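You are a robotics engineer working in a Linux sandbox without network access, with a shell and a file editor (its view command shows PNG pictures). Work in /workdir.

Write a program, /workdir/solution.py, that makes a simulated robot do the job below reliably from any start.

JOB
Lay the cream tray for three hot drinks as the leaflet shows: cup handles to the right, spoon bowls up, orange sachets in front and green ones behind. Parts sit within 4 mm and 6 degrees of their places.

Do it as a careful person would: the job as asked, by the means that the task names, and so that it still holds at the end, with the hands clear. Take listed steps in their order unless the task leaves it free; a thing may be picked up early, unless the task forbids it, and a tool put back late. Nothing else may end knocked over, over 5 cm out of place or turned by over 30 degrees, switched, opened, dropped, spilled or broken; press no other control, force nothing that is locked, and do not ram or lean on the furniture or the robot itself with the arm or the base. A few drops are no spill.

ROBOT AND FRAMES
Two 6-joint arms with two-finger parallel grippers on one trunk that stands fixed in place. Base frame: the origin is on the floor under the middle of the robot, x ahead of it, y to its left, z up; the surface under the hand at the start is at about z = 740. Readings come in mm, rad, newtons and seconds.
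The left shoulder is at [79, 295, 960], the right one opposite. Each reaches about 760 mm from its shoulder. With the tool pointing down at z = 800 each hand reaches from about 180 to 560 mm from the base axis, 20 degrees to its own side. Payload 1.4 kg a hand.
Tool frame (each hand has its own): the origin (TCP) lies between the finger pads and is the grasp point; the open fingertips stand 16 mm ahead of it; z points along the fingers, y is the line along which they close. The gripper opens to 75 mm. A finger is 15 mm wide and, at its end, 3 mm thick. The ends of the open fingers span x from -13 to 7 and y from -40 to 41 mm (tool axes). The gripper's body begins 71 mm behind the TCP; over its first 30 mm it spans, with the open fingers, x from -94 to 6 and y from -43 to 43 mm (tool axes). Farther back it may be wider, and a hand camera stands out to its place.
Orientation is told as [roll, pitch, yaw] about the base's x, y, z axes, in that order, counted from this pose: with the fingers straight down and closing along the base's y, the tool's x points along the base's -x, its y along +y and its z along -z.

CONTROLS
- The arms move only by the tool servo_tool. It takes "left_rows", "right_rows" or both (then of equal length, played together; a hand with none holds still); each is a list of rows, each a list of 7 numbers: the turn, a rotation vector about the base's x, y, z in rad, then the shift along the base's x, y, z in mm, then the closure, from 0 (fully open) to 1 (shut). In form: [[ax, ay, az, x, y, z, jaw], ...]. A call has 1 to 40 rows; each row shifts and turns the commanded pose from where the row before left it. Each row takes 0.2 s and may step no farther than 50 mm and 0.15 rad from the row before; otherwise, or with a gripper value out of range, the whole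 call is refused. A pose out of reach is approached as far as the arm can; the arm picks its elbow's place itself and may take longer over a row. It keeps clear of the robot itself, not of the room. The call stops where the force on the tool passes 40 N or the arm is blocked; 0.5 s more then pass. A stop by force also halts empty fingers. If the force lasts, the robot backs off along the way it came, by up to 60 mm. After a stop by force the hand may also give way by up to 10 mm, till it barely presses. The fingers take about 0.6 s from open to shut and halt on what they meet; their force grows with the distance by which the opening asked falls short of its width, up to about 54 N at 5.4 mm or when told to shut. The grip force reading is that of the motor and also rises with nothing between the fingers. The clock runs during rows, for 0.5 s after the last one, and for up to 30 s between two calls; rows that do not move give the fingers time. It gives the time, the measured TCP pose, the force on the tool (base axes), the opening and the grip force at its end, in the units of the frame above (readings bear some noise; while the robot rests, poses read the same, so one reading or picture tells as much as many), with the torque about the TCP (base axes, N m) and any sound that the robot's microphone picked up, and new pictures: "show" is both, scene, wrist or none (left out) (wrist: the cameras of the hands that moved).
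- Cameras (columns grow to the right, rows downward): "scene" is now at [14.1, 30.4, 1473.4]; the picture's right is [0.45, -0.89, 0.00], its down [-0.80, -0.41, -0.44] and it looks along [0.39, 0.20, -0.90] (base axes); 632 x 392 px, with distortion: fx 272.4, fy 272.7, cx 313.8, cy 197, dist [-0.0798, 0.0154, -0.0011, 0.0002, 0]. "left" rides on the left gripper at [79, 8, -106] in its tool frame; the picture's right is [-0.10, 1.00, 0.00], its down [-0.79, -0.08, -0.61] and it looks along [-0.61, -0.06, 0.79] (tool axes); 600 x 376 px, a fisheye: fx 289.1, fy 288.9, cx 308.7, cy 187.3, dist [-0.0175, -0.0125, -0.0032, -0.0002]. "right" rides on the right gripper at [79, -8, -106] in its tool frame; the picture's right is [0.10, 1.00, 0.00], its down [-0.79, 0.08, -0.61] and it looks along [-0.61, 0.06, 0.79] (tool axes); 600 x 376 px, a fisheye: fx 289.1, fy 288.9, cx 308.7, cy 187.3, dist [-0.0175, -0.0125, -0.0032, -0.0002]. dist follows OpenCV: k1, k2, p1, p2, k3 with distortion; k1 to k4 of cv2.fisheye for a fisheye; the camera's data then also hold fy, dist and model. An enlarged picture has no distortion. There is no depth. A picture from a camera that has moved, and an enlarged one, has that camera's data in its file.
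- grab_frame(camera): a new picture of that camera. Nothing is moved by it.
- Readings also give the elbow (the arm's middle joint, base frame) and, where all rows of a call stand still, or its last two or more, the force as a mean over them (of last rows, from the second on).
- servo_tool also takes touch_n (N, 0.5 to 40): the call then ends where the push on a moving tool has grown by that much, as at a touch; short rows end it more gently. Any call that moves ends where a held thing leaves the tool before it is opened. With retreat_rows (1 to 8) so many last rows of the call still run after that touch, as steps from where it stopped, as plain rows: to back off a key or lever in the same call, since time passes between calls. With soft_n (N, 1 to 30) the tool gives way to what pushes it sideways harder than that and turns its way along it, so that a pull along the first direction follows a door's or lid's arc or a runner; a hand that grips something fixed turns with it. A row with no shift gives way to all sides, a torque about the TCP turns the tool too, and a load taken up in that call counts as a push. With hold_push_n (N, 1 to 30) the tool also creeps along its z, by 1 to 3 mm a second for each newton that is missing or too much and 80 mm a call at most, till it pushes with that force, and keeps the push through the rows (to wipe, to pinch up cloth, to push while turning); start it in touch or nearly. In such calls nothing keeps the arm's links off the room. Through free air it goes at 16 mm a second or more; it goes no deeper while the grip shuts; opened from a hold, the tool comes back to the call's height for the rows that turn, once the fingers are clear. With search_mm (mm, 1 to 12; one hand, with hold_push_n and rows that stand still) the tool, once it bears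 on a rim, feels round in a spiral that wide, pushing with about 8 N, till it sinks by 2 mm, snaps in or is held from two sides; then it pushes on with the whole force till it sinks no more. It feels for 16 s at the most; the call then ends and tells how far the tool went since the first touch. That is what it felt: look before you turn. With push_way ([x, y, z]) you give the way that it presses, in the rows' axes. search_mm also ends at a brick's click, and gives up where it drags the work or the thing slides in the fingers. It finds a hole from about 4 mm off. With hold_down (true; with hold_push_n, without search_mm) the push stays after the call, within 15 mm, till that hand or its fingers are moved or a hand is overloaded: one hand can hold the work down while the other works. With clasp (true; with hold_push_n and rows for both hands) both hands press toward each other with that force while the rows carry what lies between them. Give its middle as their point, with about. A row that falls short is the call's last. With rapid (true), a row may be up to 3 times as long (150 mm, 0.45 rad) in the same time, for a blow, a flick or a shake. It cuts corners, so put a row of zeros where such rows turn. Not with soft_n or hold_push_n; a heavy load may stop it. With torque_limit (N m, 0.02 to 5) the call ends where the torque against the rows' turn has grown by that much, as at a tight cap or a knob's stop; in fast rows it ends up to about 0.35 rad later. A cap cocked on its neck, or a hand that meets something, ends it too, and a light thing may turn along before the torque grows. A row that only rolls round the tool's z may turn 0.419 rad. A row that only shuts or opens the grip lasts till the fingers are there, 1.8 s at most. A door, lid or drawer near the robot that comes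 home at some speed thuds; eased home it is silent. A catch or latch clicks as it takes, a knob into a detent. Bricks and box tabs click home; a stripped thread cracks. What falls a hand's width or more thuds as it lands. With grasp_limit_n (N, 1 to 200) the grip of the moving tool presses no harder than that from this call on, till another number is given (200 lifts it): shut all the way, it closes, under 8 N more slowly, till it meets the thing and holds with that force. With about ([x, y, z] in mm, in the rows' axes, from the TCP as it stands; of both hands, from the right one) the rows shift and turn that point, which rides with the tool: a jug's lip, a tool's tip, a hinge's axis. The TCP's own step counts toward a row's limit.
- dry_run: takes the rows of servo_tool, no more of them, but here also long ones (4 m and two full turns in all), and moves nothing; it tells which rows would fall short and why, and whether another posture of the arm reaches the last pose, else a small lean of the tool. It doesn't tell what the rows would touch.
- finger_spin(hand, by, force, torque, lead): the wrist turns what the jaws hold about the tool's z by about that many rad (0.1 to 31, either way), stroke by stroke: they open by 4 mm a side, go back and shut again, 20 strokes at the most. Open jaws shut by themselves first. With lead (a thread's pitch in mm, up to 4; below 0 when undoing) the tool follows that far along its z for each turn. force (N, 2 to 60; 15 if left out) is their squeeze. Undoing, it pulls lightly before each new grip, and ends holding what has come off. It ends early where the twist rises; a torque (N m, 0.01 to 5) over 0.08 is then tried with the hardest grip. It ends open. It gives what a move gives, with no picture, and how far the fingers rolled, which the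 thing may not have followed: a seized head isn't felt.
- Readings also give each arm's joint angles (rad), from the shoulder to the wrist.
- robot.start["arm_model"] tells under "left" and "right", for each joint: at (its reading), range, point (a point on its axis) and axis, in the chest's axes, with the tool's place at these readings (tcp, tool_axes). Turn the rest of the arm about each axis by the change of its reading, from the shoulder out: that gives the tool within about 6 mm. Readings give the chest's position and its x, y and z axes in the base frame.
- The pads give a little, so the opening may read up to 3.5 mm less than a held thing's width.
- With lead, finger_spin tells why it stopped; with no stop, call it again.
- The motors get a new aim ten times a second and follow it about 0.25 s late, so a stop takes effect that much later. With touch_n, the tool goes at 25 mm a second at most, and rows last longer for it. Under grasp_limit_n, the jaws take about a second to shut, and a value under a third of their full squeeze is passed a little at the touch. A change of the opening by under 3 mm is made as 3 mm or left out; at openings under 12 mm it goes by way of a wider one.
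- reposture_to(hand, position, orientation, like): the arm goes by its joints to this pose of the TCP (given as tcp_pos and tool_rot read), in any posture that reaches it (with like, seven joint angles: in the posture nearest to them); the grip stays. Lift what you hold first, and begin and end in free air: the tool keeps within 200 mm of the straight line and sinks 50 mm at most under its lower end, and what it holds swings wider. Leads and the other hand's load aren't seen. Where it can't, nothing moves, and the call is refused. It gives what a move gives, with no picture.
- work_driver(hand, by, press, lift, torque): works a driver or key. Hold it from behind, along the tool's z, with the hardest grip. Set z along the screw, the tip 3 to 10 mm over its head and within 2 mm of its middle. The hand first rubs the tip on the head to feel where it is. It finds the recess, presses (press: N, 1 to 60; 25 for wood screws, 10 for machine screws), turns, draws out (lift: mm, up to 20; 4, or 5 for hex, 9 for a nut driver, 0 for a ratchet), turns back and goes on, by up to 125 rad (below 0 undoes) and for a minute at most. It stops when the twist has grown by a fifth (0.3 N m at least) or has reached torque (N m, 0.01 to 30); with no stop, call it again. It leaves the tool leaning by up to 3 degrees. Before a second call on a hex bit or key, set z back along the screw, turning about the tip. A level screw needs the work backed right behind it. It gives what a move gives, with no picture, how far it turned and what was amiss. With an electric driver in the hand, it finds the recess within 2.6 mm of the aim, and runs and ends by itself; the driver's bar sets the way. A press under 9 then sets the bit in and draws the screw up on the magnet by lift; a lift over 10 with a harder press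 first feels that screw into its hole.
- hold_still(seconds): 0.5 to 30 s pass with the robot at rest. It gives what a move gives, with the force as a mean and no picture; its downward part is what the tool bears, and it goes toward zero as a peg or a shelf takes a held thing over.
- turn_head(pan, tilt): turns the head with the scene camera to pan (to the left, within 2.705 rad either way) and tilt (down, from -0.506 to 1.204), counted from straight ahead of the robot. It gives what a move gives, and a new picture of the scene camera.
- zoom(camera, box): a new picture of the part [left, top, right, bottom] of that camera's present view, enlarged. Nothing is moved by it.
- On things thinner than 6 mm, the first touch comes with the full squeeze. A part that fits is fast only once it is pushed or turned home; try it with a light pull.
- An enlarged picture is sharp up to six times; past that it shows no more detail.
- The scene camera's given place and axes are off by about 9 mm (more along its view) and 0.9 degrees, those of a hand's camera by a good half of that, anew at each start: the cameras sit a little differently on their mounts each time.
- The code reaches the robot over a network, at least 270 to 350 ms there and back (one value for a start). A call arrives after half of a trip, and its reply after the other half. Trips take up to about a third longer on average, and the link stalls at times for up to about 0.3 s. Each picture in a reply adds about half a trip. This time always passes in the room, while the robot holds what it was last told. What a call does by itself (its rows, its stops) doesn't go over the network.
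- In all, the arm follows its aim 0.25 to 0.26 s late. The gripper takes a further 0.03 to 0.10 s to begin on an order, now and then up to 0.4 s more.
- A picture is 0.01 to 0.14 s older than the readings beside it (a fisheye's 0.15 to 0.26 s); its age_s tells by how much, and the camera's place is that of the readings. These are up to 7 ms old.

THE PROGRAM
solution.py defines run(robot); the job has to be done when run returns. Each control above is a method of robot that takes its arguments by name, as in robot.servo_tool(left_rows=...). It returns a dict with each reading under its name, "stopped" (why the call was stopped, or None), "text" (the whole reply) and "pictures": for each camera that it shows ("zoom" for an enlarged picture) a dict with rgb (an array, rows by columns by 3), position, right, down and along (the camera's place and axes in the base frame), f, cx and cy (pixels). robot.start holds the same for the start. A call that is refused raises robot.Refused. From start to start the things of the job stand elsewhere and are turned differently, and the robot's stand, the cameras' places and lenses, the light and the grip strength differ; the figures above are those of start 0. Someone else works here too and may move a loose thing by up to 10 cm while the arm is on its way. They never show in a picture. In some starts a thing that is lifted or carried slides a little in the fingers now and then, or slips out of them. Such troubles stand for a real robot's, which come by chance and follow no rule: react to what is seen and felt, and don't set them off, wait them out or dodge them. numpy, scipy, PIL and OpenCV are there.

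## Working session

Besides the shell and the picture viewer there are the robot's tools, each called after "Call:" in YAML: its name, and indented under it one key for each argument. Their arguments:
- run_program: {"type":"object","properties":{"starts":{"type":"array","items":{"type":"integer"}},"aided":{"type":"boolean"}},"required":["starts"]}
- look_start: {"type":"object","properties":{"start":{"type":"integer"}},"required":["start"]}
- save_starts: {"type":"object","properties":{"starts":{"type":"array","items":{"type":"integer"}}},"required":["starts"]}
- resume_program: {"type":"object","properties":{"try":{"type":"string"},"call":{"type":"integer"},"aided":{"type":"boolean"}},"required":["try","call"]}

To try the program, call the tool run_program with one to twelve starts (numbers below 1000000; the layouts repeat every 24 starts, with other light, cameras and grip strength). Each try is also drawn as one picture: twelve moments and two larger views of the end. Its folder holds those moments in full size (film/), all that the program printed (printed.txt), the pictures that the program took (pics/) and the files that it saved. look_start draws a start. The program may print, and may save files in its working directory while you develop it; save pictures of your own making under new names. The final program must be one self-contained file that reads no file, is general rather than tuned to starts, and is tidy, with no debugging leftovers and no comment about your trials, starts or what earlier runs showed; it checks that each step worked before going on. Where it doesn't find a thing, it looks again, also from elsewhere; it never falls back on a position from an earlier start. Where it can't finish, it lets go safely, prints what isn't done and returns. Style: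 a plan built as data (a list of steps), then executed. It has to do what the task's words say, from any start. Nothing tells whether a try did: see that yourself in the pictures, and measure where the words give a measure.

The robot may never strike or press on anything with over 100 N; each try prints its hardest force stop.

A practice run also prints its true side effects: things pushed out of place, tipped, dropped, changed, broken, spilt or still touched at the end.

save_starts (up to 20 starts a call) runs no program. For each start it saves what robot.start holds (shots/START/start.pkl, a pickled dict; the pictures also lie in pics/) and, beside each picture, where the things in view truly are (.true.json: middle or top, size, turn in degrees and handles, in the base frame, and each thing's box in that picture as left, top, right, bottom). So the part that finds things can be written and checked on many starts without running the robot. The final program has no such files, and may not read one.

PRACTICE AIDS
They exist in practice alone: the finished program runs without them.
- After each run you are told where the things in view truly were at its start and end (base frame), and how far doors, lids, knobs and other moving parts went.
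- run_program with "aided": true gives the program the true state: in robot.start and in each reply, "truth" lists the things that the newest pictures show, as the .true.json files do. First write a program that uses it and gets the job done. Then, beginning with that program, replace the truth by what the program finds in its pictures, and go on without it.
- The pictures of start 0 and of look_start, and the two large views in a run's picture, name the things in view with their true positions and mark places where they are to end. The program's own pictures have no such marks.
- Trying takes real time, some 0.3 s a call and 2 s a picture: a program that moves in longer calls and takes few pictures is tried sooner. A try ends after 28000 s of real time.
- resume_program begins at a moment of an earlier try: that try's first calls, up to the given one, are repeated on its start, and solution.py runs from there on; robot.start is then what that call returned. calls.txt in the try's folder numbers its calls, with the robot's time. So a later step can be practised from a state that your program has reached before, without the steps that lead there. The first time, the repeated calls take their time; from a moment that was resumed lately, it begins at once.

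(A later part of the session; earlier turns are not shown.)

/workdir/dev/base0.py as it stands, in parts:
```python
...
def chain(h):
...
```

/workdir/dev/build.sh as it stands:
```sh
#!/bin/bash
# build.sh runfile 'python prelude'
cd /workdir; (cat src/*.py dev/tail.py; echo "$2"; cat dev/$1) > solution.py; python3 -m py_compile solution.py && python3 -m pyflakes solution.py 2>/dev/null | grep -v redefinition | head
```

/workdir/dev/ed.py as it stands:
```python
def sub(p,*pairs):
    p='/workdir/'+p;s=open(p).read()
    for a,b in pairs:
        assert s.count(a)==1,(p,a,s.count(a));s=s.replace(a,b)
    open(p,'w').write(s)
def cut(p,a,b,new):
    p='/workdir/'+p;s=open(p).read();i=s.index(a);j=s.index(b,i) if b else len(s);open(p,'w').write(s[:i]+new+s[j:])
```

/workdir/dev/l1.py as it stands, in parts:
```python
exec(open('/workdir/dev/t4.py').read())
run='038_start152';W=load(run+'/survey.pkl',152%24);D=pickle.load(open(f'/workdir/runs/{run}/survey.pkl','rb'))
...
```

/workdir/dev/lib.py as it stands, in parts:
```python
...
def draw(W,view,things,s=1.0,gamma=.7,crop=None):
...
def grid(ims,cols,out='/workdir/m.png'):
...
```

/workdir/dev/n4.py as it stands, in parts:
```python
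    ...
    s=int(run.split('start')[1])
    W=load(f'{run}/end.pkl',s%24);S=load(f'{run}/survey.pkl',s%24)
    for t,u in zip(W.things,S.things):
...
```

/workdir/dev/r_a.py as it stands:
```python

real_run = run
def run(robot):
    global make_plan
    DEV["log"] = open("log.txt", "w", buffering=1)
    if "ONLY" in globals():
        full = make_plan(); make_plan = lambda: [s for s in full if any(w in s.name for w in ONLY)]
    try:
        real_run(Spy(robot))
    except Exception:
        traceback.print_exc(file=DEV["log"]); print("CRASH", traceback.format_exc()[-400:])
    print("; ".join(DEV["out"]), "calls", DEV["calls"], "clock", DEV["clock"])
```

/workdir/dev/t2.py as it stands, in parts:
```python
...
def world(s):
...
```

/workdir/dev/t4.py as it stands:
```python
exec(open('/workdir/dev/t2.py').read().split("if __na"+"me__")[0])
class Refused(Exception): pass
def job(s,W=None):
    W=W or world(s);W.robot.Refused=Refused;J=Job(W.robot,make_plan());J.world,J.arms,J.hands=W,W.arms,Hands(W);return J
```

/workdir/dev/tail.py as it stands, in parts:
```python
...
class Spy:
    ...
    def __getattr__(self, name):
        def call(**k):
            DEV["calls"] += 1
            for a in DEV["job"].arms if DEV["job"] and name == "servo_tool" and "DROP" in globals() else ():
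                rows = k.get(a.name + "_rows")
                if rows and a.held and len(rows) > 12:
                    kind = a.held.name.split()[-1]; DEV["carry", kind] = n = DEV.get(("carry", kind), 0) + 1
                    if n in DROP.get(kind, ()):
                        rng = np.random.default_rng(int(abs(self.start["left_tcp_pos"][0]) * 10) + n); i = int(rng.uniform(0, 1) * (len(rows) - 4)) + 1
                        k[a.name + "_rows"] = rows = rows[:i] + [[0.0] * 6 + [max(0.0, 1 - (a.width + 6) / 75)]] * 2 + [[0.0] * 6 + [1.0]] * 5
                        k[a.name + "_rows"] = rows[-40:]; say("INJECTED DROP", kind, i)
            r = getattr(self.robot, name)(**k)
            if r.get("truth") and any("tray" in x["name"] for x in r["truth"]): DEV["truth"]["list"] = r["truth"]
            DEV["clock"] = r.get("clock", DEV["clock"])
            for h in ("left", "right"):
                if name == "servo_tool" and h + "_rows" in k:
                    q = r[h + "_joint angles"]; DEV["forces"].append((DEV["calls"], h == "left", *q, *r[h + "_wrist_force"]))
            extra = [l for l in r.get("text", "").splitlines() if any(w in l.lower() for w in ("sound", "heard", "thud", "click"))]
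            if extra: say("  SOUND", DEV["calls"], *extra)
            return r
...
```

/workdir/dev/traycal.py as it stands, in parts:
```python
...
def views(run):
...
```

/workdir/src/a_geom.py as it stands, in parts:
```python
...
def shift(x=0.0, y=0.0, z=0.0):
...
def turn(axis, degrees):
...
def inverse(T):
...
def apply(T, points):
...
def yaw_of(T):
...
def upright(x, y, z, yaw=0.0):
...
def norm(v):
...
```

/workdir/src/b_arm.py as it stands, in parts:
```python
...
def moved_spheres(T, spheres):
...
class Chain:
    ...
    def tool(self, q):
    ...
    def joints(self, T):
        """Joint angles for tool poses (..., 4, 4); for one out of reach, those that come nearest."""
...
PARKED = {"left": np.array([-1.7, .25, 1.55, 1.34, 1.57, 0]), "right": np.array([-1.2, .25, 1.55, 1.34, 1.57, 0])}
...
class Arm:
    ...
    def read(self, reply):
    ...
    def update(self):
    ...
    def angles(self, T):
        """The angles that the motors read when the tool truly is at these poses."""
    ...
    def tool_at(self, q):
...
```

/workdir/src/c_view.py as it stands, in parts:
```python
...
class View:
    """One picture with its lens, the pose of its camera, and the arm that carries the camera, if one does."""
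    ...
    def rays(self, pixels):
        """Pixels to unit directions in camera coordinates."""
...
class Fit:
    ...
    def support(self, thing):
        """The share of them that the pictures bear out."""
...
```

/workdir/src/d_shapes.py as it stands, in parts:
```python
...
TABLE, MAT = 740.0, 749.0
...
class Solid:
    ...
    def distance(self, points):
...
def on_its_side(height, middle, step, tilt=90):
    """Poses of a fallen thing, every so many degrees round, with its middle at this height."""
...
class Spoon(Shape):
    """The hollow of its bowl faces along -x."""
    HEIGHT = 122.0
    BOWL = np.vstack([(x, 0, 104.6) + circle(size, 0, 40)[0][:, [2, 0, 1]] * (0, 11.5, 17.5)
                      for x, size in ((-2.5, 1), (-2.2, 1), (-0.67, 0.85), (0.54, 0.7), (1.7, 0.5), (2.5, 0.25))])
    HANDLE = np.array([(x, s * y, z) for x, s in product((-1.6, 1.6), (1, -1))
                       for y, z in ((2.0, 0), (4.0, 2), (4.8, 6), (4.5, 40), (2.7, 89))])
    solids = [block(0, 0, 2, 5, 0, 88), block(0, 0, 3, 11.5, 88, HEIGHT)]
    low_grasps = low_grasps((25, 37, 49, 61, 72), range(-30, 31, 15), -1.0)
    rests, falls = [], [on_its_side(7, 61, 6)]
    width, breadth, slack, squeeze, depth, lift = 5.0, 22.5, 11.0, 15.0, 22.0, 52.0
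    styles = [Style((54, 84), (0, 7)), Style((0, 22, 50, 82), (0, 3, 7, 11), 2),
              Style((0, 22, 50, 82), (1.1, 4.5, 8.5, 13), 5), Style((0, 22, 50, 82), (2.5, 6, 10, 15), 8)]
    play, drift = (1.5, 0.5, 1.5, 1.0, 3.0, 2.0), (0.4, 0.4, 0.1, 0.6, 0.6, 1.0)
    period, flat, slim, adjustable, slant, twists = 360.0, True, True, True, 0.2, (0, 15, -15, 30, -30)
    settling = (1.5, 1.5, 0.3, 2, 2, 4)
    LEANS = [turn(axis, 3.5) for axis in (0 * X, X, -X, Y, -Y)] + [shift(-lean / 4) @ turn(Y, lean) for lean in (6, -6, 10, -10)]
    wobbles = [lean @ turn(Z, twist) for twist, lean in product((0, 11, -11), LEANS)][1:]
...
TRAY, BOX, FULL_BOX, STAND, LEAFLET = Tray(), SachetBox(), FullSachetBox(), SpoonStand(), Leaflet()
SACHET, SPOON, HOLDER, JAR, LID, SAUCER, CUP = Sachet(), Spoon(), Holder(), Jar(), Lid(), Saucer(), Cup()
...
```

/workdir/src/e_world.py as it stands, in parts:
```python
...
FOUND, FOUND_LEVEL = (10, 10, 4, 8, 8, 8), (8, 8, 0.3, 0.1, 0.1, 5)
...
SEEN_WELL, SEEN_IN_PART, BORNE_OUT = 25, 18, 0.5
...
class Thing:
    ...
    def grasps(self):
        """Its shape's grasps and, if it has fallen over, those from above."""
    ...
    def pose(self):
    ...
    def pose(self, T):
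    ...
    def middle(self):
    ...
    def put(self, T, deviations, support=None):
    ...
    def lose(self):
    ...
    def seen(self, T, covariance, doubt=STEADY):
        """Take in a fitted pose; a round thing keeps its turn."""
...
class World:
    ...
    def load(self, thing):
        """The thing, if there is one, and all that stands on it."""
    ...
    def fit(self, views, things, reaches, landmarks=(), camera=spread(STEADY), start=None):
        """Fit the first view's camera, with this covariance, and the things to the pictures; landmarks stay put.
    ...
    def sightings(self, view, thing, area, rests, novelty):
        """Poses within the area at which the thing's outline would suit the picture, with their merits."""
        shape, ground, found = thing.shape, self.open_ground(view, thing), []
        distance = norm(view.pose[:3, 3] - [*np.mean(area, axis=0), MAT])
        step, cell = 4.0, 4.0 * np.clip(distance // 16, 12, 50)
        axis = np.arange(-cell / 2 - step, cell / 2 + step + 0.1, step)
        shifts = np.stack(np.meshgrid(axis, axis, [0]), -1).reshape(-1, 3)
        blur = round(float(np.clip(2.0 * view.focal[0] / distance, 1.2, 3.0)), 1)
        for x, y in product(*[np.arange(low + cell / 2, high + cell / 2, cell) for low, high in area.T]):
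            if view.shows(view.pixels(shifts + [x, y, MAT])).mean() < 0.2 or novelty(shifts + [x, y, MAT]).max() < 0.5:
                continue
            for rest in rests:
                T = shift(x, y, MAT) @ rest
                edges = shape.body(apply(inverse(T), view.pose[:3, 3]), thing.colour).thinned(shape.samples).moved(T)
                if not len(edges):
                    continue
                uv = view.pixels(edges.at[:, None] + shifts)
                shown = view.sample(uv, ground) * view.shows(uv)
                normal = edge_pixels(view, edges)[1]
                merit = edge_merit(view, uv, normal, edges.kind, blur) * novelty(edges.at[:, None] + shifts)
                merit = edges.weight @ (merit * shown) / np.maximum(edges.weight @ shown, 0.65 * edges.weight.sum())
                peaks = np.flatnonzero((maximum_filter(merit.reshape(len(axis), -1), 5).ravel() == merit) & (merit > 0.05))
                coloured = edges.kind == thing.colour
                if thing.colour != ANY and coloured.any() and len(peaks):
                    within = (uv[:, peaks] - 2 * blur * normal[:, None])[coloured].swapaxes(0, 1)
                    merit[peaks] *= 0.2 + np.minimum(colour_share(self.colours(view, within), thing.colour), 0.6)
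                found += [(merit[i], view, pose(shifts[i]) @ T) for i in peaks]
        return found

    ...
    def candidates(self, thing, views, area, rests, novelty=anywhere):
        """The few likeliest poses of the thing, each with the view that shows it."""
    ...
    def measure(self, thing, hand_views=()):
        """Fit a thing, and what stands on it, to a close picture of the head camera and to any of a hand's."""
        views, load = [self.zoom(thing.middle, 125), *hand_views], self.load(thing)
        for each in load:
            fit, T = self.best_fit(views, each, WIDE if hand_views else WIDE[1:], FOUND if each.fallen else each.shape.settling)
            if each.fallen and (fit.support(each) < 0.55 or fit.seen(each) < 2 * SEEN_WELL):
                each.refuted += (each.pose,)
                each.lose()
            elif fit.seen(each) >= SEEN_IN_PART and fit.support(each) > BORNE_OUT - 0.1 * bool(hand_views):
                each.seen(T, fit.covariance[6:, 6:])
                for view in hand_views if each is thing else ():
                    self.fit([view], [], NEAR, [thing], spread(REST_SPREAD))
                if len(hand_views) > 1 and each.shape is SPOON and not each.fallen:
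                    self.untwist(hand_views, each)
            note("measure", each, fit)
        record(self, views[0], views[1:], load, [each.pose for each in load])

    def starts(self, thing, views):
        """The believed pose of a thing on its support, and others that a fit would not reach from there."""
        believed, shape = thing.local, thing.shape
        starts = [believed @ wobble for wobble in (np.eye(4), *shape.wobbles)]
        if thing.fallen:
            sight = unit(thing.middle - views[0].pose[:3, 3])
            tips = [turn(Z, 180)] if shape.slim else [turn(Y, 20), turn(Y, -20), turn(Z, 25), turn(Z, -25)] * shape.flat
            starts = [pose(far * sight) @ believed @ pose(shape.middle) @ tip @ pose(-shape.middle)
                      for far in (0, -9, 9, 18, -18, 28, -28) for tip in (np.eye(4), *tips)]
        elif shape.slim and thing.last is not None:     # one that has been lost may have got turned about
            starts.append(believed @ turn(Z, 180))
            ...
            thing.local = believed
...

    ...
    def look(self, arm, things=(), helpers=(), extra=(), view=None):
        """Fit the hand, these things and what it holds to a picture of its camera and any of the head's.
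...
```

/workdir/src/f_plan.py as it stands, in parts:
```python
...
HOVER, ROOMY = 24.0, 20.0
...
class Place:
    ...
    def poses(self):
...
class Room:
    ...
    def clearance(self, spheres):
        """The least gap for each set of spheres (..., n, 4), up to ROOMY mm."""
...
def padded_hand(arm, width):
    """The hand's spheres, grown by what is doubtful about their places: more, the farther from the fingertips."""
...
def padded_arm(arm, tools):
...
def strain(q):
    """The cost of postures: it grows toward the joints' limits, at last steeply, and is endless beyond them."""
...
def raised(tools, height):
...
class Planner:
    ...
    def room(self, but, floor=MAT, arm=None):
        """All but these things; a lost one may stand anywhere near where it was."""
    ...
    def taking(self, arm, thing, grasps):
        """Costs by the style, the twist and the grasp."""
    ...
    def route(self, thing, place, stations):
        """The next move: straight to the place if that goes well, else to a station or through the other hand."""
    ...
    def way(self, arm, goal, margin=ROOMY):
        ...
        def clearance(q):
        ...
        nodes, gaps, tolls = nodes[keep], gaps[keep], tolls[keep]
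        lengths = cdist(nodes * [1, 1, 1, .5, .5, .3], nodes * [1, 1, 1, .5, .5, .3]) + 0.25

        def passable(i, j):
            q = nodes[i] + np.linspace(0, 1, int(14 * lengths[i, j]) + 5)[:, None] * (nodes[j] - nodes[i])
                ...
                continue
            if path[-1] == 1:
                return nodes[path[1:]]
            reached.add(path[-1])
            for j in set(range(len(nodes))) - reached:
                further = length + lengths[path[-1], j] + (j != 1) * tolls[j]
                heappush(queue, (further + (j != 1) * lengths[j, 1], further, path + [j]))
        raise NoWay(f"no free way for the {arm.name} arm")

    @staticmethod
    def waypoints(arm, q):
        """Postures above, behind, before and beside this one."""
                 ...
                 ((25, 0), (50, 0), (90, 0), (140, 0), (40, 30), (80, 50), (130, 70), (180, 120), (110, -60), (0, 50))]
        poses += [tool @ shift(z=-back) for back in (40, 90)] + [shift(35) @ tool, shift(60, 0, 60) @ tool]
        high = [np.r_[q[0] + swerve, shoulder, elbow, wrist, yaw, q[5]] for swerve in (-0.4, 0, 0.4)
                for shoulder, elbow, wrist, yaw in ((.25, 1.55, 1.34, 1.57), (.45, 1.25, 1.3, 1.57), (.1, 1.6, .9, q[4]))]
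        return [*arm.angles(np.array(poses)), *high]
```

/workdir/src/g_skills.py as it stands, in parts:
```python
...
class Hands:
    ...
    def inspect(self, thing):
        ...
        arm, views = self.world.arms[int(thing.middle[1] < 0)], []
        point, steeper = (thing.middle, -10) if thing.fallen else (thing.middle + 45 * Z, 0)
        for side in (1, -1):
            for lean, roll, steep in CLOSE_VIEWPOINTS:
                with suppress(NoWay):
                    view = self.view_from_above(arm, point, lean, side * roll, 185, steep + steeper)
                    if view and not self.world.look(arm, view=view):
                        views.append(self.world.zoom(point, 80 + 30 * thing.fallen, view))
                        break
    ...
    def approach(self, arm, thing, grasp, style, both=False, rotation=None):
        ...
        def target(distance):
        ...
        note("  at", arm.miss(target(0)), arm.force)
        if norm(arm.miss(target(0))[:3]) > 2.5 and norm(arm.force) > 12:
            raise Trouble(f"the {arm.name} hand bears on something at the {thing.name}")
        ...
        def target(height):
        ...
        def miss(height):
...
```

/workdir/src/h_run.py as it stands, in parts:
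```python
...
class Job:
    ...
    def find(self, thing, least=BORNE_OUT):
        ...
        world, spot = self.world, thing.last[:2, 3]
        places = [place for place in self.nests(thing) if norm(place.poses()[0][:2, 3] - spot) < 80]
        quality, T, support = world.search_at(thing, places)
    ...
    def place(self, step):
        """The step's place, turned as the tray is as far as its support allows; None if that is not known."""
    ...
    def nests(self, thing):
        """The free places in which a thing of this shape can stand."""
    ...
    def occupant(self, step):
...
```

View /workdir/m.png

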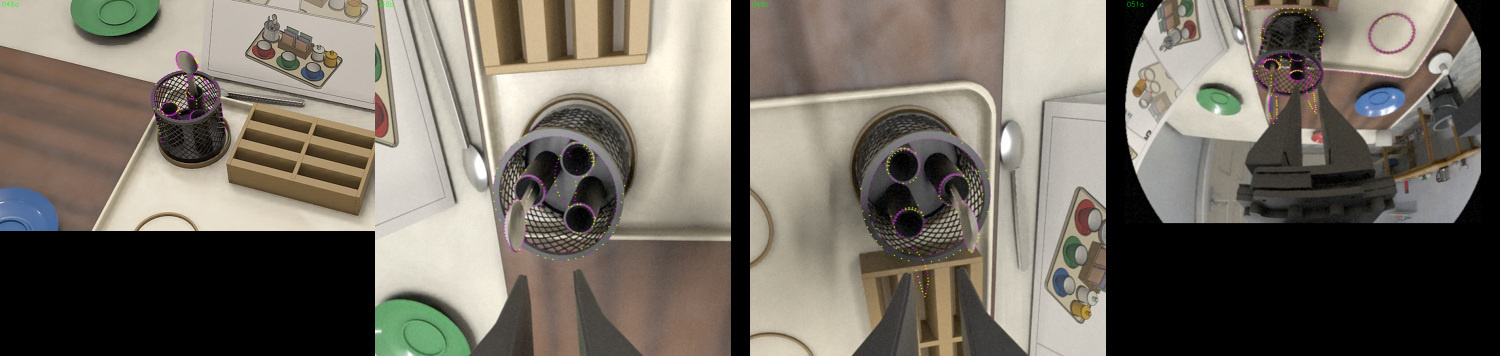

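```bash
cd /workdir; cat > dev/e.py <<'EOF'
exec(open('ed.py').read())
sub('src/d_shapes.py',
("rests, falls = [], [on_its_side(7, 61, 6)]", "rests, falls = [], [on_its_side(7, 61, 6), on_its_side(-6, 61, 6)]"))
sub('src/e_world.py',
("        blur = round(float(np.clip(2.0 * view.focal[0] / distance, 1.2, 3.0)), 1)\n",
 "        blur = round(float(np.interp(view.focal[0] / distance, (0.6, 1.5, 6.0), (1.2, 3.0, 9.0))), 1)\n"),
("""            starts = [pose(far * sight) @ believed @ pose(shape.middle) @ tip @ pose(-shape.middle)
                      for far in (0, -9, 9, 18, -18, 28, -28) for tip in (np.eye(4), *tips)]
""","""            area, rivals = thing.middle[:2] + [[-48], [48]], [pose(far * sight) @ believed for far in (0, -9, 9, 18, -18, 28)]
            rivals += [T for view, rests in product(views[1:], shape.falls) for _, T in self.candidates(thing, [view], area, rests)]
            thing.local = believed
            starts = [T @ pose(shape.middle) @ tip @ pose(-shape.middle) for T in rivals for tip in (np.eye(4), *tips)]
"""))
sub('src/h_run.py',
("""norm(place.poses()[0][:2, 3] - spot) < 80]""", """norm(place.poses()[0][:2, 3] - spot) < (20 if thing.shape.slim else 80)]"""))
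sub('src/g_skills.py',
("if norm(arm.miss(target(0))[:3]) > 2.5 and norm(arm.force) > 12:", "if norm(arm.miss(target(0))[:3]) > 2.5 and norm(arm.force) > 12 and not thing.fallen:"))
EOF
cd dev; python3 e.py; cd ..; ls runs/039_start170/pics/*.png | xargs -n1 basename | awk -F_ '$1>300 && $1<400' | tr '\n' ' '; echo; ls runs/039_start165/pics/*.png | xargs -n1 basename | tail -32 | tr '\n' ' '; cat dev/v5.py | head -30
```

```text
306_zoom.png 307_zoom.png 308_zoom.png 309_zoom.png 311_zoom.png 312_zoom.png 314_left.png 315_zoom.png 317_left.png 318_zoom.png 320_zoom.png 323_left.png 325_zoom.png 326_zoom.png 328_left.png 329_zoom.png 331_left.png 332_zoom.png 335_zoom.png 337_left.png 338_zoom.png 339_zoom.png 341_left.png 348_left.png 367_zoom.png 368_zoom.png 369_zoom.png 370_zoom.png 371_zoom.png 372_zoom.png 374_zoom.png 376_left.png 377_zoom.png 379_left.png 380_zoom.png 382_zoom.png 385_left.png 386_zoom.png 387_zoom.png 389_left.png 
184_right.png 197_right.png 201_right.png 202_zoom.png 204_left.png 205_zoom.png 206_zoom.png 209_left.png 210_zoom.png 217_left.png 227_left.png 228_zoom.png 243_zoom.png 244_zoom.png 245_zoom.png 246_zoom.png 248_left.png 249_zoom.png 252_left.png 253_zoom.png 255_zoom.png 257_left.png 260_zoom.png 261_zoom.png 263_left.png 264_zoom.png 266_left.png 267_zoom.png 270_zoom.png 272_left.png 274_zoom.png 275_zoom.png exec(open('/workdir/dev/v0.py').read().split("if __na"+"me__")[0])
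src=open('/workdir/dev/v1.py').read().split('\n',1)[1].split("if __na"+"me__")[0];exec(src)
rng=np.random.default_rng(0)
def real(W,thing,views,O):
    W.zoom=lambda *a:views[0];out=[]
    global note
    def note(*a):
        if a[0]=='measure': _,e,fit=a;out.append((fit.support(e),fit.seen(e)))
    for t in W.load(thing)[1:]: t.pose=t.pose@turn(Z,O.get('pert',0)*rng.choice([-1,1]));t.last=None
    W.measure(thing,views[1:])
    if O.get('each'):
        for t in W.load(thing)[1:]:
            b,tw,wt=t.local,[],[]
            for v in views[1:]:
                A=[]
                for st in O.get('starts',(0,8,-8)):
                    t.local,t.covariance=b@turn(Z,st),spread(O['each']);f=W.fit([v],[t],O.get('r',WIDE));A.append((f.support(t)-.02*bool(st),wrap(yaw_of(t.local)-yaw_of(b)),f.covariance[11,11]))
                q,a,c=max(A);tw.append(a);wt.append(q**2/c)
            t.local=b@turn(Z,np.average(tw,weights=wt))
    return out
if __name__=='__main__':
  for O in eval(sys.argv[1]): t0=time.time();evaluate(O,P,real,len(sys.argv)>2);print(time.time()-t0)
```

```bash
cd /workdir; cat > dev/l2.py <<'EOF'
exec(open('/workdir/dev/t4.py').read())
def handview(W,run,n,name='left'):
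    arm=W.arms[name=='right'];p=pic(f'/workdir/runs/{run}/pics/{n:03d}_{name}.png');C=View(p).pose;T=C@inverse(arm.drawn_mount)
    arm.q=arm.chain.joints(T);arm.reading=T;arm.width=16;arm.update();v=View(p,arm.tool@arm.mount,arm);W.look(arm,view=v)
    z=View(pic(f'/workdir/runs/{run}/pics/{n+1:03d}_zoom.png'),v.pose,arm);return z
def loadrun(run):
    W=load(run+'/end.pkl',int(run.split('start')[1])%24);D=pickle.load(open(f'/workdir/runs/{run}/end.pkl','rb'))
    for a in W.arms: W.whites[a]=D['whites'][a.name]
    return W
if __name__=='__main__':
    ims=[]
    for run,hv,hz,T0 in (('039_start170',(314,317),320,(477.2,264.9,755.9,None)),('039_start170',(328,331),335,None),('039_start170',(376,379),382,None),('039_start165',(248,252),255,None)):
        W=loadrun(run);t=[x for x in W.things if x.shape is SPOON and not x.support][0];t.lose()
        V=[handview(W,run,n) for n in hv];h=View(pic(f'/workdir/runs/{run}/pics/{hz:03d}_zoom.png'),W.scene.pose)
        for a in W.arms: a.q=PARKED[a.name];a.reading=a.chain.tool(a.q);a.update()
        r=h.rays([[h.width/2,h.height/2]])[0]@h.pose[:3,:3].T;c=h.pose[:3,3]+r*(756-h.pose[2,3])/r[2]
        t.put(upright(*c,100)@turn(Y,90)@shift(z=-61),FOUND);W.zoom=lambda *a:h
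        def note(*w):
            if w[0]=='measure': print(run,round(w[2].support(t),2),w[2].seen(t))
        t0=time.time();print('start',apply(inverse(W.tray.pose),t.middle));W.measure(t,V);T=inverse(W.tray.pose)@t.pose;print(apply(T,t.shape.middle),T[:3,2],T[:3,0],time.time()-t0)
        ims+=[cv2.resize(draw(W,v,[t],1),(330,330)) for v in (h,*V)]
    grid(ims,6)
EOF
python3 dev/l2.py
```

```text
start [112.95  89.67   7.  ]
039_start170 0.94 239.0
[155.    76.61  -7.95] [ 0.08  1.   -0.  ] [-0.05  0.   -1.  ] 7.432748794555664
start [136.12  73.79   7.  ]
039_start170 0.82 241.0
[153.76  76.45  -5.59] [ 0.1   0.99 -0.04] [-0.09 -0.03 -1.  ] 7.941543340682983
start [132.6   42.24   7.  ]
039_start170 0.71 114.0
[137.3   49.41  -6.68] [ 0.09  1.   -0.01] [-0.02 -0.   -1.  ] 7.75735068321228
start [165.99  69.88   7.  ]
039_start165 0.67 251.0
[175.96  71.7   -6.61] [-0.02  1.    0.02] [ 0.04 -0.02  1.  ] 7.571165084838867
```

View /workdir/m.png

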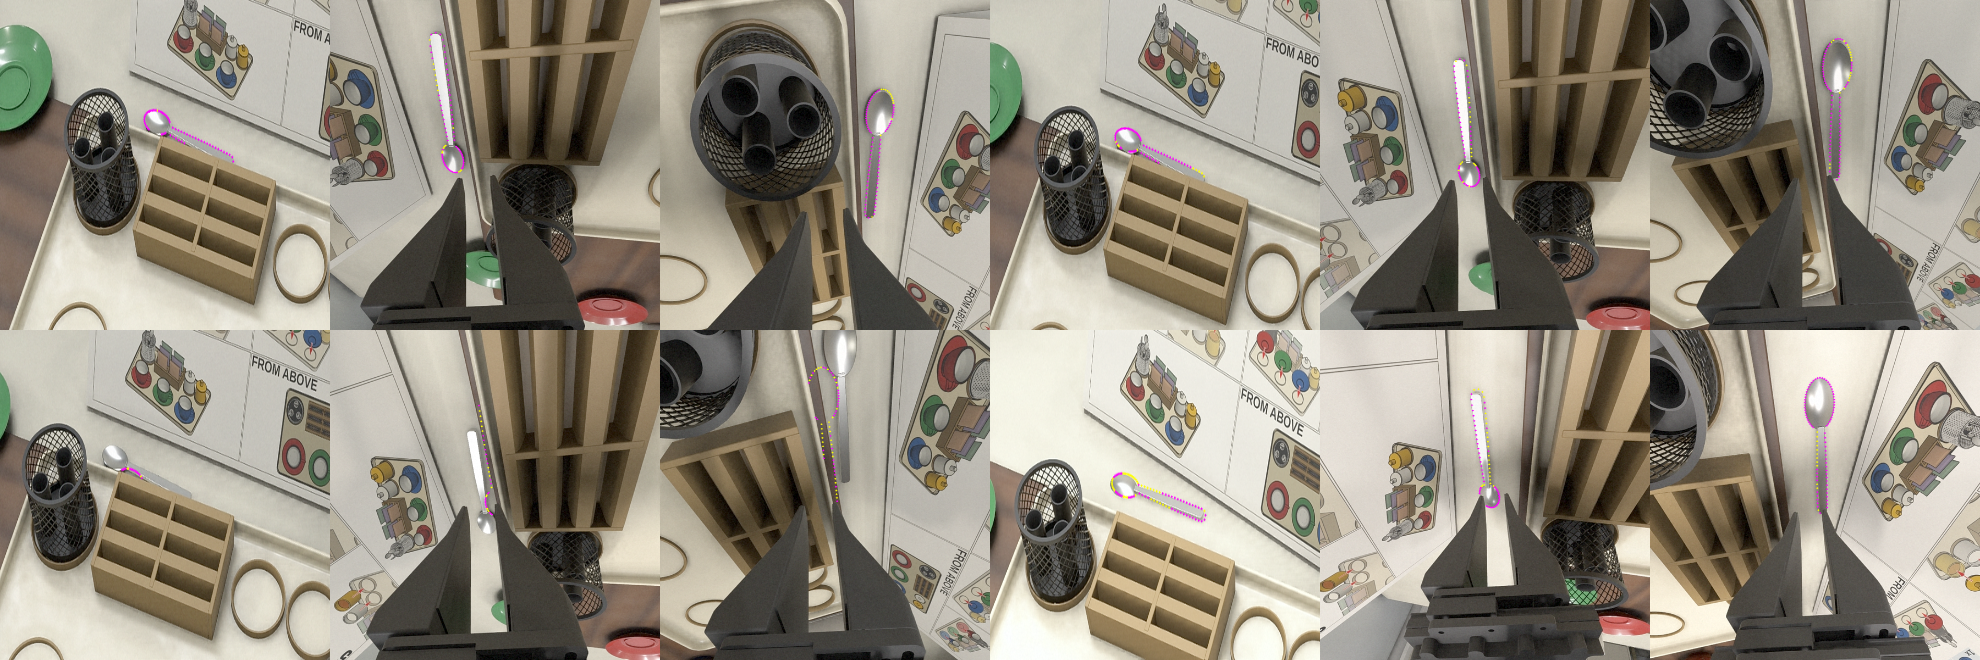

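```bash
cd /workdir; cat > dev/e.py <<'EOF'
exec(open('ed.py').read())
sub('src/e_world.py',
("if each.fallen and (fit.support(each) < 0.55 or fit.seen(each) < 2 * SEEN_WELL):", "if each.fallen and min(fit.support(each) / 0.55, fit.support(each) * fit.seen(each) / 33 / len(views)) < 1:"))
sub('src/g_skills.py',
("""        point, steeper = (thing.middle, -10) if thing.fallen else (thing.middle + 45 * Z, 0)
""","""        point, distance, steeper = (thing.middle, 235, -10) if thing.fallen else (thing.middle + 45 * Z, 185, 0)
"""),
("side * roll, 185, steep", "side * roll, distance, steep"),
("80 + 30 * thing.fallen", "80 + 45 * thing.fallen"))
EOF
cd dev; python3 e.py; cd ..; cat > dev/l3.py <<'EOF'
exec(open('/workdir/dev/l2.py').read().split("if __na"+"me__")[0])
for run,(x,y,z,h) in (('039_start165',(175,74,-7,90)),('039_start170',(155,76,-7,85)),('039_start156',(158,112,-4,100)),('039_start161',(154,173,-7,92))):
    W=loadrun(run);J=job(0,W);t=[x for x in W.things if x.shape is SPOON and not x.support]
    t=t[0] if t else [x for x in W.things if x.shape is SPOON][0]
    for a in W.arms: a.q=PARKED[a.name];a.reading=a.chain.tool(a.q);a.update();a.width=16
    for hh in (h,h+180):
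        t.put(W.tray.pose@upright(x,y,z,hh)@turn(Y,90)@shift(z=-61),FOUND);P=J.hands.planner;G=t.grasps;n=len(t.shape.grasps)
        c=[P.taking(a,t,G).min((0,1)) for a in W.arms];print(run,hh,'take',[np.sort(k[n:])[:4].round(1) for k in c],[np.isfinite(k).sum() for k in c])
        step=[s for s in J.plan if s.name=='spoon' and not J.occupant(s)][0];place=J.place(step)
        t0=time.time();m=P.route(t,place,[replace(place,period=30)]+[k for k in J.nests(t) if k.support.shape is STAND]);print('   route',round(m.cost,1),m.arm.name,m.goal.support.name,m.goal is place,m.passed,round(time.time()-t0))
print(inverse(W.tray.pose)@get(W,'leaflet').pose)
EOF
python3 dev/l3.py
```

```text
039_start165 90 take [array([inf, inf, inf, inf]), array([inf, inf, inf, inf])] [np.int64(0), np.int64(0)]
   route inf left holder True False 1
039_start165 270 take [array([inf, inf, inf, inf]), array([inf, inf, inf, inf])] [np.int64(0), np.int64(0)]
   route inf left holder True False 1
039_start170 85 take [array([5.5, 5.6, 5.8, 6.4]), array([inf, inf, inf, inf])] [np.int64(20), np.int64(0)]
   route 30.0 left stand False True 8
039_start170 265 take [array([4.6, 5. , 5.5, 5.6]), array([inf, inf, inf, inf])] [np.int64(20), np.int64(0)]
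   route 29.7 left stand False True 7
039_start156 100 take [array([inf, inf, inf, inf]), array([inf, inf, inf, inf])] [np.int64(0), np.int64(0)]
   route inf left holder True False 2
039_start156 280 take [array([inf, inf, inf, inf]), array([inf, inf, inf, inf])] [np.int64(0), np.int64(0)]
   route inf left holder True False 2
039_start161 92 take [array([ 8. ,  8.3,  8.8, 11.8]), array([inf, inf, inf, inf])] [np.int64(10), np.int64(0)]
   route 34.8 left stand False True 3
039_start161 272 take [array([ 8.7, 12.5, 16.2, 19.7]), array([inf, inf, inf, inf])] [np.int64(8), np.int64(0)]
   route 41.5 left stand False True 4
[[  1.    -0.08   0.   218.78]
 [  0.08   1.     0.   -43.23]
 [  0.     0.     1.    -8.99]
 [  0.     0.     0.     1.  ]]
```

```bash
cd /workdir; cat > dev/l4.py <<'EOF'
exec(open('/workdir/dev/l2.py').read().split("if __na"+"me__")[0])
for run,(x,y,z,h) in (('039_start165',(175,74,-7,90)),('039_start156',(158,112,-4,100))):
    W=loadrun(run);J=job(0,W);t=[x for x in W.things if x.shape is SPOON and not x.support]
    t=t[0] if t else [x for x in W.things if x.shape is SPOON][0]
    for a in W.arms: a.q=PARKED[a.name];a.reading=a.chain.tool(a.q);a.update();a.width=16
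    t.put(W.tray.pose@upright(x,y,z,h)@turn(Y,90)@shift(z=-61),FOUND);P=J.hands.planner;G=t.grasps[len(t.shape.grasps):];a=W.arms[0]
    print(run,t.middle,'leaflet',(inverse(W.tray.pose)@get(W,'leaflet').pose)[:2,3],yaw_of(get(W,'leaflet').pose),[x.name for x in W.things if x.lost])
    for g in G[20:30]:
        T=t.pose@g;q=a.angles(np.array([T,raised(T,52),T@shift(z=-46)]));sp=moved_spheres(T,padded_hand(a,16));sa=padded_arm(a,T)
        gaps={x.name:min(s.distance(sp[:,:3]).__sub__(sp[:,3]).min() for s in x.solids) for x in W.things if x is not t}
        k=min(gaps,key=gaps.get);print(T[:3,2].round(2),T[:3,0].round(2),strain(q).round(1),q[0].round(2),k,round(gaps[k],1),'floor',round((sp[:,2]-sp[:,3]).min()-apply(t.pose,t.shape.skin)[:,2].min(),1))
EOF
python3 dev/l4.py
```

```text
039_start165 [586.86 334.41 742.  ] leaflet [208.84  -8.65] -10.356753962054343 []
[-0.01 -0.5  -0.87] [-0.01 -0.87  0.5 ] [inf inf inf] [-0.3   1.47  0.48  1.39  1.06  1.25] tray 5.1 floor 4.5
[-0.01 -0.5  -0.87] [ 0.01  0.87 -0.5 ] [inf inf inf] [-0.16  1.38  0.48  1.4   1.04 -1.73] leaflet 16.2 floor 4.4
[-0.   -0.26 -0.97] [-0.01 -0.97  0.26] [inf inf inf] [-0.23  1.41  0.48  1.34  1.31  1.36] holder 18.9 floor 4.3
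[-0.   -0.26 -0.97] [ 0.01  0.97 -0.26] [inf inf inf] [-0.07  1.37  0.48  1.34  1.3  -1.63] leaflet 8.9 floor 4.3
[-0. -0. -1.] [-0.01 -1.    0.  ] [inf inf inf] [-0.15  1.38  0.48  1.31  1.56  1.45] leaflet 15.3 floor 4.0
[-0. -0. -1.] [0.01 1.   0.  ] [inf inf inf] [ 0.02  1.38  0.48  1.31  1.56 -1.53] leaflet 0.3 floor 4.0
[ 0.    0.26 -0.97] [-0.01 -0.97 -0.26] [inf inf inf] [-0.06  1.37  0.48  1.31  1.83  1.53] leaflet 11.3 floor 4.3
[ 0.    0.26 -0.97] [0.01 0.97 0.26] [inf inf inf] [ 0.1   1.41  0.48  1.31  1.82 -1.45] leaflet -3.2 floor 4.3
[ 0.01  0.5  -0.87] [-0.01 -0.87 -0.5 ] [inf inf inf] [0.03 1.38 0.48 1.33 2.09 1.63] leaflet 7.4 floor 4.4
[ 0.01  0.5  -0.87] [0.01 0.87 0.5 ] [inf inf inf] [ 0.17  1.47  0.48  1.33  2.08 -1.35] leaflet -5.5 floor 4.5
039_start156 [621.64 277.83 745.  ] leaflet [195.06 -28.31] 2.2956991415052665 []
[ 0.09 -0.49 -0.87] [ 0.15 -0.85  0.5 ] [inf inf inf] [-0.17  1.46  0.47  1.18  1.06  1.59] tray -11.3 floor 4.5
[ 0.09 -0.49 -0.87] [-0.15  0.85 -0.5 ] [inf inf inf] [-0.03  1.37  0.47  1.18  1.06 -1.39] holder 1.5 floor 4.4
[ 0.04 -0.25 -0.97] [ 0.17 -0.95  0.26] [inf inf inf] [-0.1   1.4   0.47  1.21  1.32  1.67] holder -5.6 floor 4.3
[ 0.04 -0.25 -0.97] [-0.17  0.95 -0.26] [inf inf inf] [ 0.05  1.36  0.47  1.21  1.33 -1.32] leaflet -2.2 floor 4.3
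[ 0. -0. -1.] [ 0.17 -0.98  0.  ] [inf inf inf] [-0.02  1.37  0.47  1.25  1.59  1.75] holder -0.7 floor 4.0
[ 0. -0. -1.] [-0.17  0.98  0.  ] [inf inf inf] [ 0.13  1.38  0.47  1.25  1.59 -1.24] leaflet -12.5 floor 4.0
[-0.04  0.25 -0.97] [ 0.17 -0.95 -0.26] [inf inf inf] [0.07 1.36 0.47 1.33 1.84 1.84] leaflet -3.9 floor 4.3
[-0.04  0.25 -0.97] [-0.17  0.95  0.26] [inf inf inf] [ 0.21  1.41  0.47  1.32  1.83 -1.16] leaflet -15.3 floor 4.3
[-0.09  0.49 -0.87] [ 0.15 -0.85 -0.5 ] [inf inf inf] [0.15 1.38 0.47 1.43 2.08 1.96] leaflet -6.9 floor 4.4
[-0.09  0.49 -0.87] [-0.15  0.85  0.5 ] [inf inf inf] [ 0.27  1.46  0.47  1.41  2.06 -1.05] leaflet -17.2 floor 4.5
```

```bash
cd /workdir; for f in runs/0[0-3]*/log.txt; do if ! grep -q INJECTED $f; then grep -H -E "^TROUBLE.*(slipped|held thing left)" $f | sed -E 's/runs\///; s/\/log.txt:TROUBLE( again)? Trouble//; s/:[0-9]+//g; s/ (follow|play_rows|check_grip|carry_out)//g' ; fi; done | cut -c1-140
```

```text
024_start53('the spoon slipped from the left hand') call 1235 put descend settle creep
028_start70('the holder slipped from the left hand') call 68 put travel swing
029_start28('the yellow lid slipped from the left hand') call 1258 put travel swing
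029_start45('the holder slipped from the left hand') call 444 pick creep
029_start53('the holder slipped from the left hand') call 510 pick creep
031_start103('the holder slipped from the left hand') call 477 pick creep
031_start103('the white lid slipped from the left hand') call 1046 pick creep
031_start104('the yellow jar slipped from the right hand') call 1126 put travel swing
032_start103('the orange sachet slipped from the left hand') call 201 put travel swing
032_start104('the holder slipped from the left hand') call 561 put travel swing
032_start128('the yellow jar slipped from the right hand') call 977 put travel swing
033_start143('the spoon slipped from the left hand') call 384 put travel swing
034_start128('the spoon slipped from the left hand') call 251 put travel swing
034_start150('the spoon slipped from the left hand') call 436 put travel swing
035_start128('the yellow jar slipped from the right hand') call 888 put travel swing
035_start128('the white lid slipped from the left hand') call 969 pick creep
035_start128('the green cup slipped from the left hand') call 1295 put travel swing
035_start143('the holder slipped from the left hand') call 548 pick creep
035_start143('the yellow jar slipped from the right hand') call 1039 pick creep
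035_start145('the spoon slipped from the left hand') call 656 put travel swing
```

```bash
cd /workdir; cat > dev/e.py <<'EOF'
exec(open('ed.py').read())
sub('src/f_plan.py',
("""clear of everything; a load is carried low.\"\"\"""", """clear of all; a load goes low, over open ground.\"\"\""""),
("""        lengths = cdist(nodes * [1, 1, 1, .5, .5, .3], nodes * [1, 1, 1, .5, .5, .3]) + 0.25
""","""        lengths = cdist(nodes * [1, 1, 1, .5, .5, .3], nodes * [1, 1, 1, .5, .5, .3]) + 0.25
        costs = lengths + tolls * (np.arange(len(nodes)) != 1) + (self.exposure(arm, nodes) / 110 if arm.held else 0)
"""),
("""                further = length + lengths[path[-1], j] + (j != 1) * tolls[j]
""","""                further = length + costs[path[-1], j]
"""),
("""            if path[-1] == 1:
""","""            if path[-1] == 1:
                note("  way", len(path) - 1, *[self.exposure(arm, nodes[p]).diagonal(1).sum() for p in ([0, 1], path) if arm.held])
"""),
("""    @staticmethod
    def waypoints""","""    def exposure(self, arm, nodes):
        \"\"\"For each pair of postures: how far the load goes over other things, or over ground that is hard to reach.\"\"\"
        shares = np.linspace(0, 1, 9)[:, None, None, None]
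        at = apply(arm.tool_at(nodes[:, None] * (1 - shares) + nodes * shares) @ arm.grip, arm.held.shape.middle)
        probes = np.stack(np.broadcast_arrays(at[..., 0], at[..., 1], MAT + 62, 20), -1)[..., None, :]
        crowded = (ROOMY - self.room(self.world.load(arm.held)).clearance(probes)) / 10
        remote = (np.hypot(at[..., 0] - 60, np.abs(at[..., 1]) - 300) - 420) / 60
        bad = np.clip(np.maximum(crowded, remote), 0, 1)
        return (np.linalg.norm(np.diff(at, axis=0), axis=-1) * (bad[1:] + bad[:-1]) / 2).sum(0)

    @staticmethod
    def waypoints"""),
("""        poses += [tool @ shift(z=-back) for back in (40, 90)] + [shift(35) @ tool, shift(60, 0, 60) @ tool]
""","""        poses += [tool @ shift(z=-back) for back in (40, 90)] + [shift(35) @ tool, shift(60, 0, 60) @ tool]
        poses += [shift(*move) @ tool for move in ((-80, 0, 10), (-140, 0, 10), (-60, 90, 10), (-60, -90, 10)) if arm.held]
"""))
EOF
cd dev; python3 e.py; cd ..; cat dev/all.sh; sed -n 1,60p dev/smoke.py | cut -c1-220 | tail -32
```

```text
#!/bin/bash
# all.sh script first
cd /workdir; f=${2:-0}; (TRUE=1 python3 dev/$1 $(seq $f $((f+11))) > /tmp/a.txt 2>&1 &  TRUE=1 python3 dev/$1 $(seq $((f+12)) $((f+23))) > /tmp/b.txt 2>&1; wait); cat /tmp/a.txt /tmp/b.txt | cut -c1-260
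            F.state[n+'_joint angles']=np.insert(q,2,0);F.state[n+'_grip_width']=(F.hold if 'grasp_limit_n' in k else F.state[n+'_grip_width']) if r[6]==1 else 75*(1-r[6])
        return dict(F.state,stopped=None)
    F.servo_tool=servo_tool;J.world.look=lambda *a,**k:[];J.world.zoom=lambda *a:Counter();J.world.hand_view=lambda *a:1;take=J.hands.take
    def take2(arm,thing,*a): F.hold=float(arm.clasp.width);return take(arm,thing,*a)
    J.hands.take=take2;J.hands.check_round=lambda *a:None;J.review=lambda *a,**k:None;J.survey=lambda:None;J.world.measure=lambda *a:None
    for a in J.arms: a.swing([PARKED[a.name]])
if __name__=='__main__':
  for s in map(int,sys.argv[1:]):
    J=job(s%24)
    if s>=24:
        rng=np.random.default_rng(s)
        for a in J.arms:
            e=a.errors;e[OFFSET]=rng.normal(size=6)*[.4,.25,.4,2.2,1.6,1.9]
            if s//24<3: e[3]=(-4.5,4.5)[s//24-1]
            e[6:9]=(a.chain.tool(a.q)-a.chain.tool(a.q+DEG*e[OFFSET]))[:3,3]+rng.normal(size=3)*[2,2,1];e[10]=-.35;a.update()
    kin(J);t0=time.time();out=[]
    def note(*a):
        if os.environ.get('V'): print(*a)
        if a[0]=='placed' and os.environ.get('P'):
            h=get(J.world,'holder');L=J.world.load(h)
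            if len(L)==4 and not hasattr(J,'pert') and all(J.is_done(st) for st in J.plan if st.aim is ROUGH):
                J.pert=1;h.pose=h.pose@turn(Z,7*(-1)**s)
                for t in L[1:]: t.pose=t.pose@turn(Y,4*(-1)**(s//2))@turn(Z,3)
        if a[0]=='route' and a[5]=='A': out.append(f'A{a[1][0]}{a[2]:.0f}{a[3][0]}');return
        if a[0]=='collect' and len(J.world.load(a[1]))==4 and not hasattr(J,'seen1'): J.seen1=1;out.append(str([v.tag for v in a[2][1:]]))
        if a[0]=='  released' and a[1]<4: out.append('rel')
        if a[0].startswith('TROUBLE'): out.append(f'<{a[1]!r} @{[f.name for f in traceback.extract_tb(a[1].__traceback__)]}>')
        if a[0]=='route' and (a[2]>(20 if a[5] or not a[4] else 9) or not a[4] and a[1]=='spoon'): out.append(f'{a[1][0]}{a[1].split()[-1][:3]}{a[2]:.0f}{a[3][0]}{"" if a[4] else ">"}{"H"*a[5]}')
    if os.environ.get('W'): J.plan=[st for st in J.plan if any(w in st.name for w in os.environ['W'].split(','))]
    try: J.work()
    except Trouble as e: out.append(f'STOP {e}')
    print(s,s%24,J.world.tray.pose[:2,3].round().astype(int),J.world.robot.calls,np.array(J.world.robot.worst),*out,flush=True)
```

```bash
cd /workdir; (V=1 TRUE=1 python3 dev/smoke.py 2 > /tmp/a.txt 2>&1 & V=1 TRUE=1 python3 dev/smoke.py 12 > /tmp/b.txt 2>&1; wait); for f in /tmp/a.txt /tmp/b.txt; do awk '/^=====/ {printf "\n%s %s:", $2,$3} /^  way/ && NF>2 {printf " [%d: %d>%d]", $2,$3,$4}' $f | tr '\n' ';'; echo; tail -1 $f | cut -c1-200; done
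```

```text
;green sachet: [2: 271>228];purple sachet: [2: 338>275];orange sachet: [2: 264>205];green sachet: [3: 418>257];purple sachet: [2: 344>370];orange sachet: [1: 88>88];orange sachet: [2: 335>171];holder 1: [2: 266>167];spoon 1: [2: 317>234] [3: 482>148];spoon 1: [2: 271>163] [3: 484>189];spoon 1: [1: 274>274] [3: 362>85];white jar: [3: 449>48];yellow jar: [2: 347>352];white lid: [2: 54>52];yellow lid: [2: 119>69];blue saucer: [3: 0>0];green saucer: [3: 281>122];red saucer: [3: 7>6];red cup: [2: 94>86];green cup: [1: 61>61];blue cup: [1: 19>19]
2 2 [420 220] 780 [0.75 1.46] rsau11l
;green sachet: [2: 270>279];purple sachet: [2: 342>355];orange sachet: [2: 270>283];green sachet: [1: 75>75];green sachet: [2: 342>398];purple sachet: [1: 51>51];purple sachet: [2: 340>287];orange sachet: [1: 87>87];orange sachet: [3: 341>255];holder 1: [2: 405>431];spoon 1: [2: 325>399] [3: 423>92];spoon 1: [2: 301>151] [3: 448>106];spoon 1: [1: 242>242] [2: 465>134];white jar: [3: 444>100];yellow jar: [2: 348>354];white lid: [3: 149>100];yellow lid: [2: 117>116];blue saucer: [3: 11>2];green saucer: [2: 370>246];red saucer: [3: 179>135];red cup: [2: 201>195];green cup: [3: 128>136];blue cup: [1: 20>20]
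12 12 [470 170] 851 [0.7  1.39] gsac10l psac16l osac12l gsac10l rel psac23r> psac9l sspo28rH rel
```

```bash
cd /workdir; sed -i 's/if rows and a.held and len(rows) > 12:/if rows and a.held and len(rows) > 12 and a.name == globals().get("DROPARM", a.name):/' dev/tail.py; sed -i 's/if any(w in s.name for w in ONLY)\]/if any(w in s.name for w in ONLY)][:globals().get("FIRST")]/' dev/r_a.py; dev/build.sh r_a.py 'ONLY=("holder","spoon");FIRST=2;DROP={"spoon":(1,)};DROPARM="left";MOST_MOVES=6'
```

```text
(no output)
```

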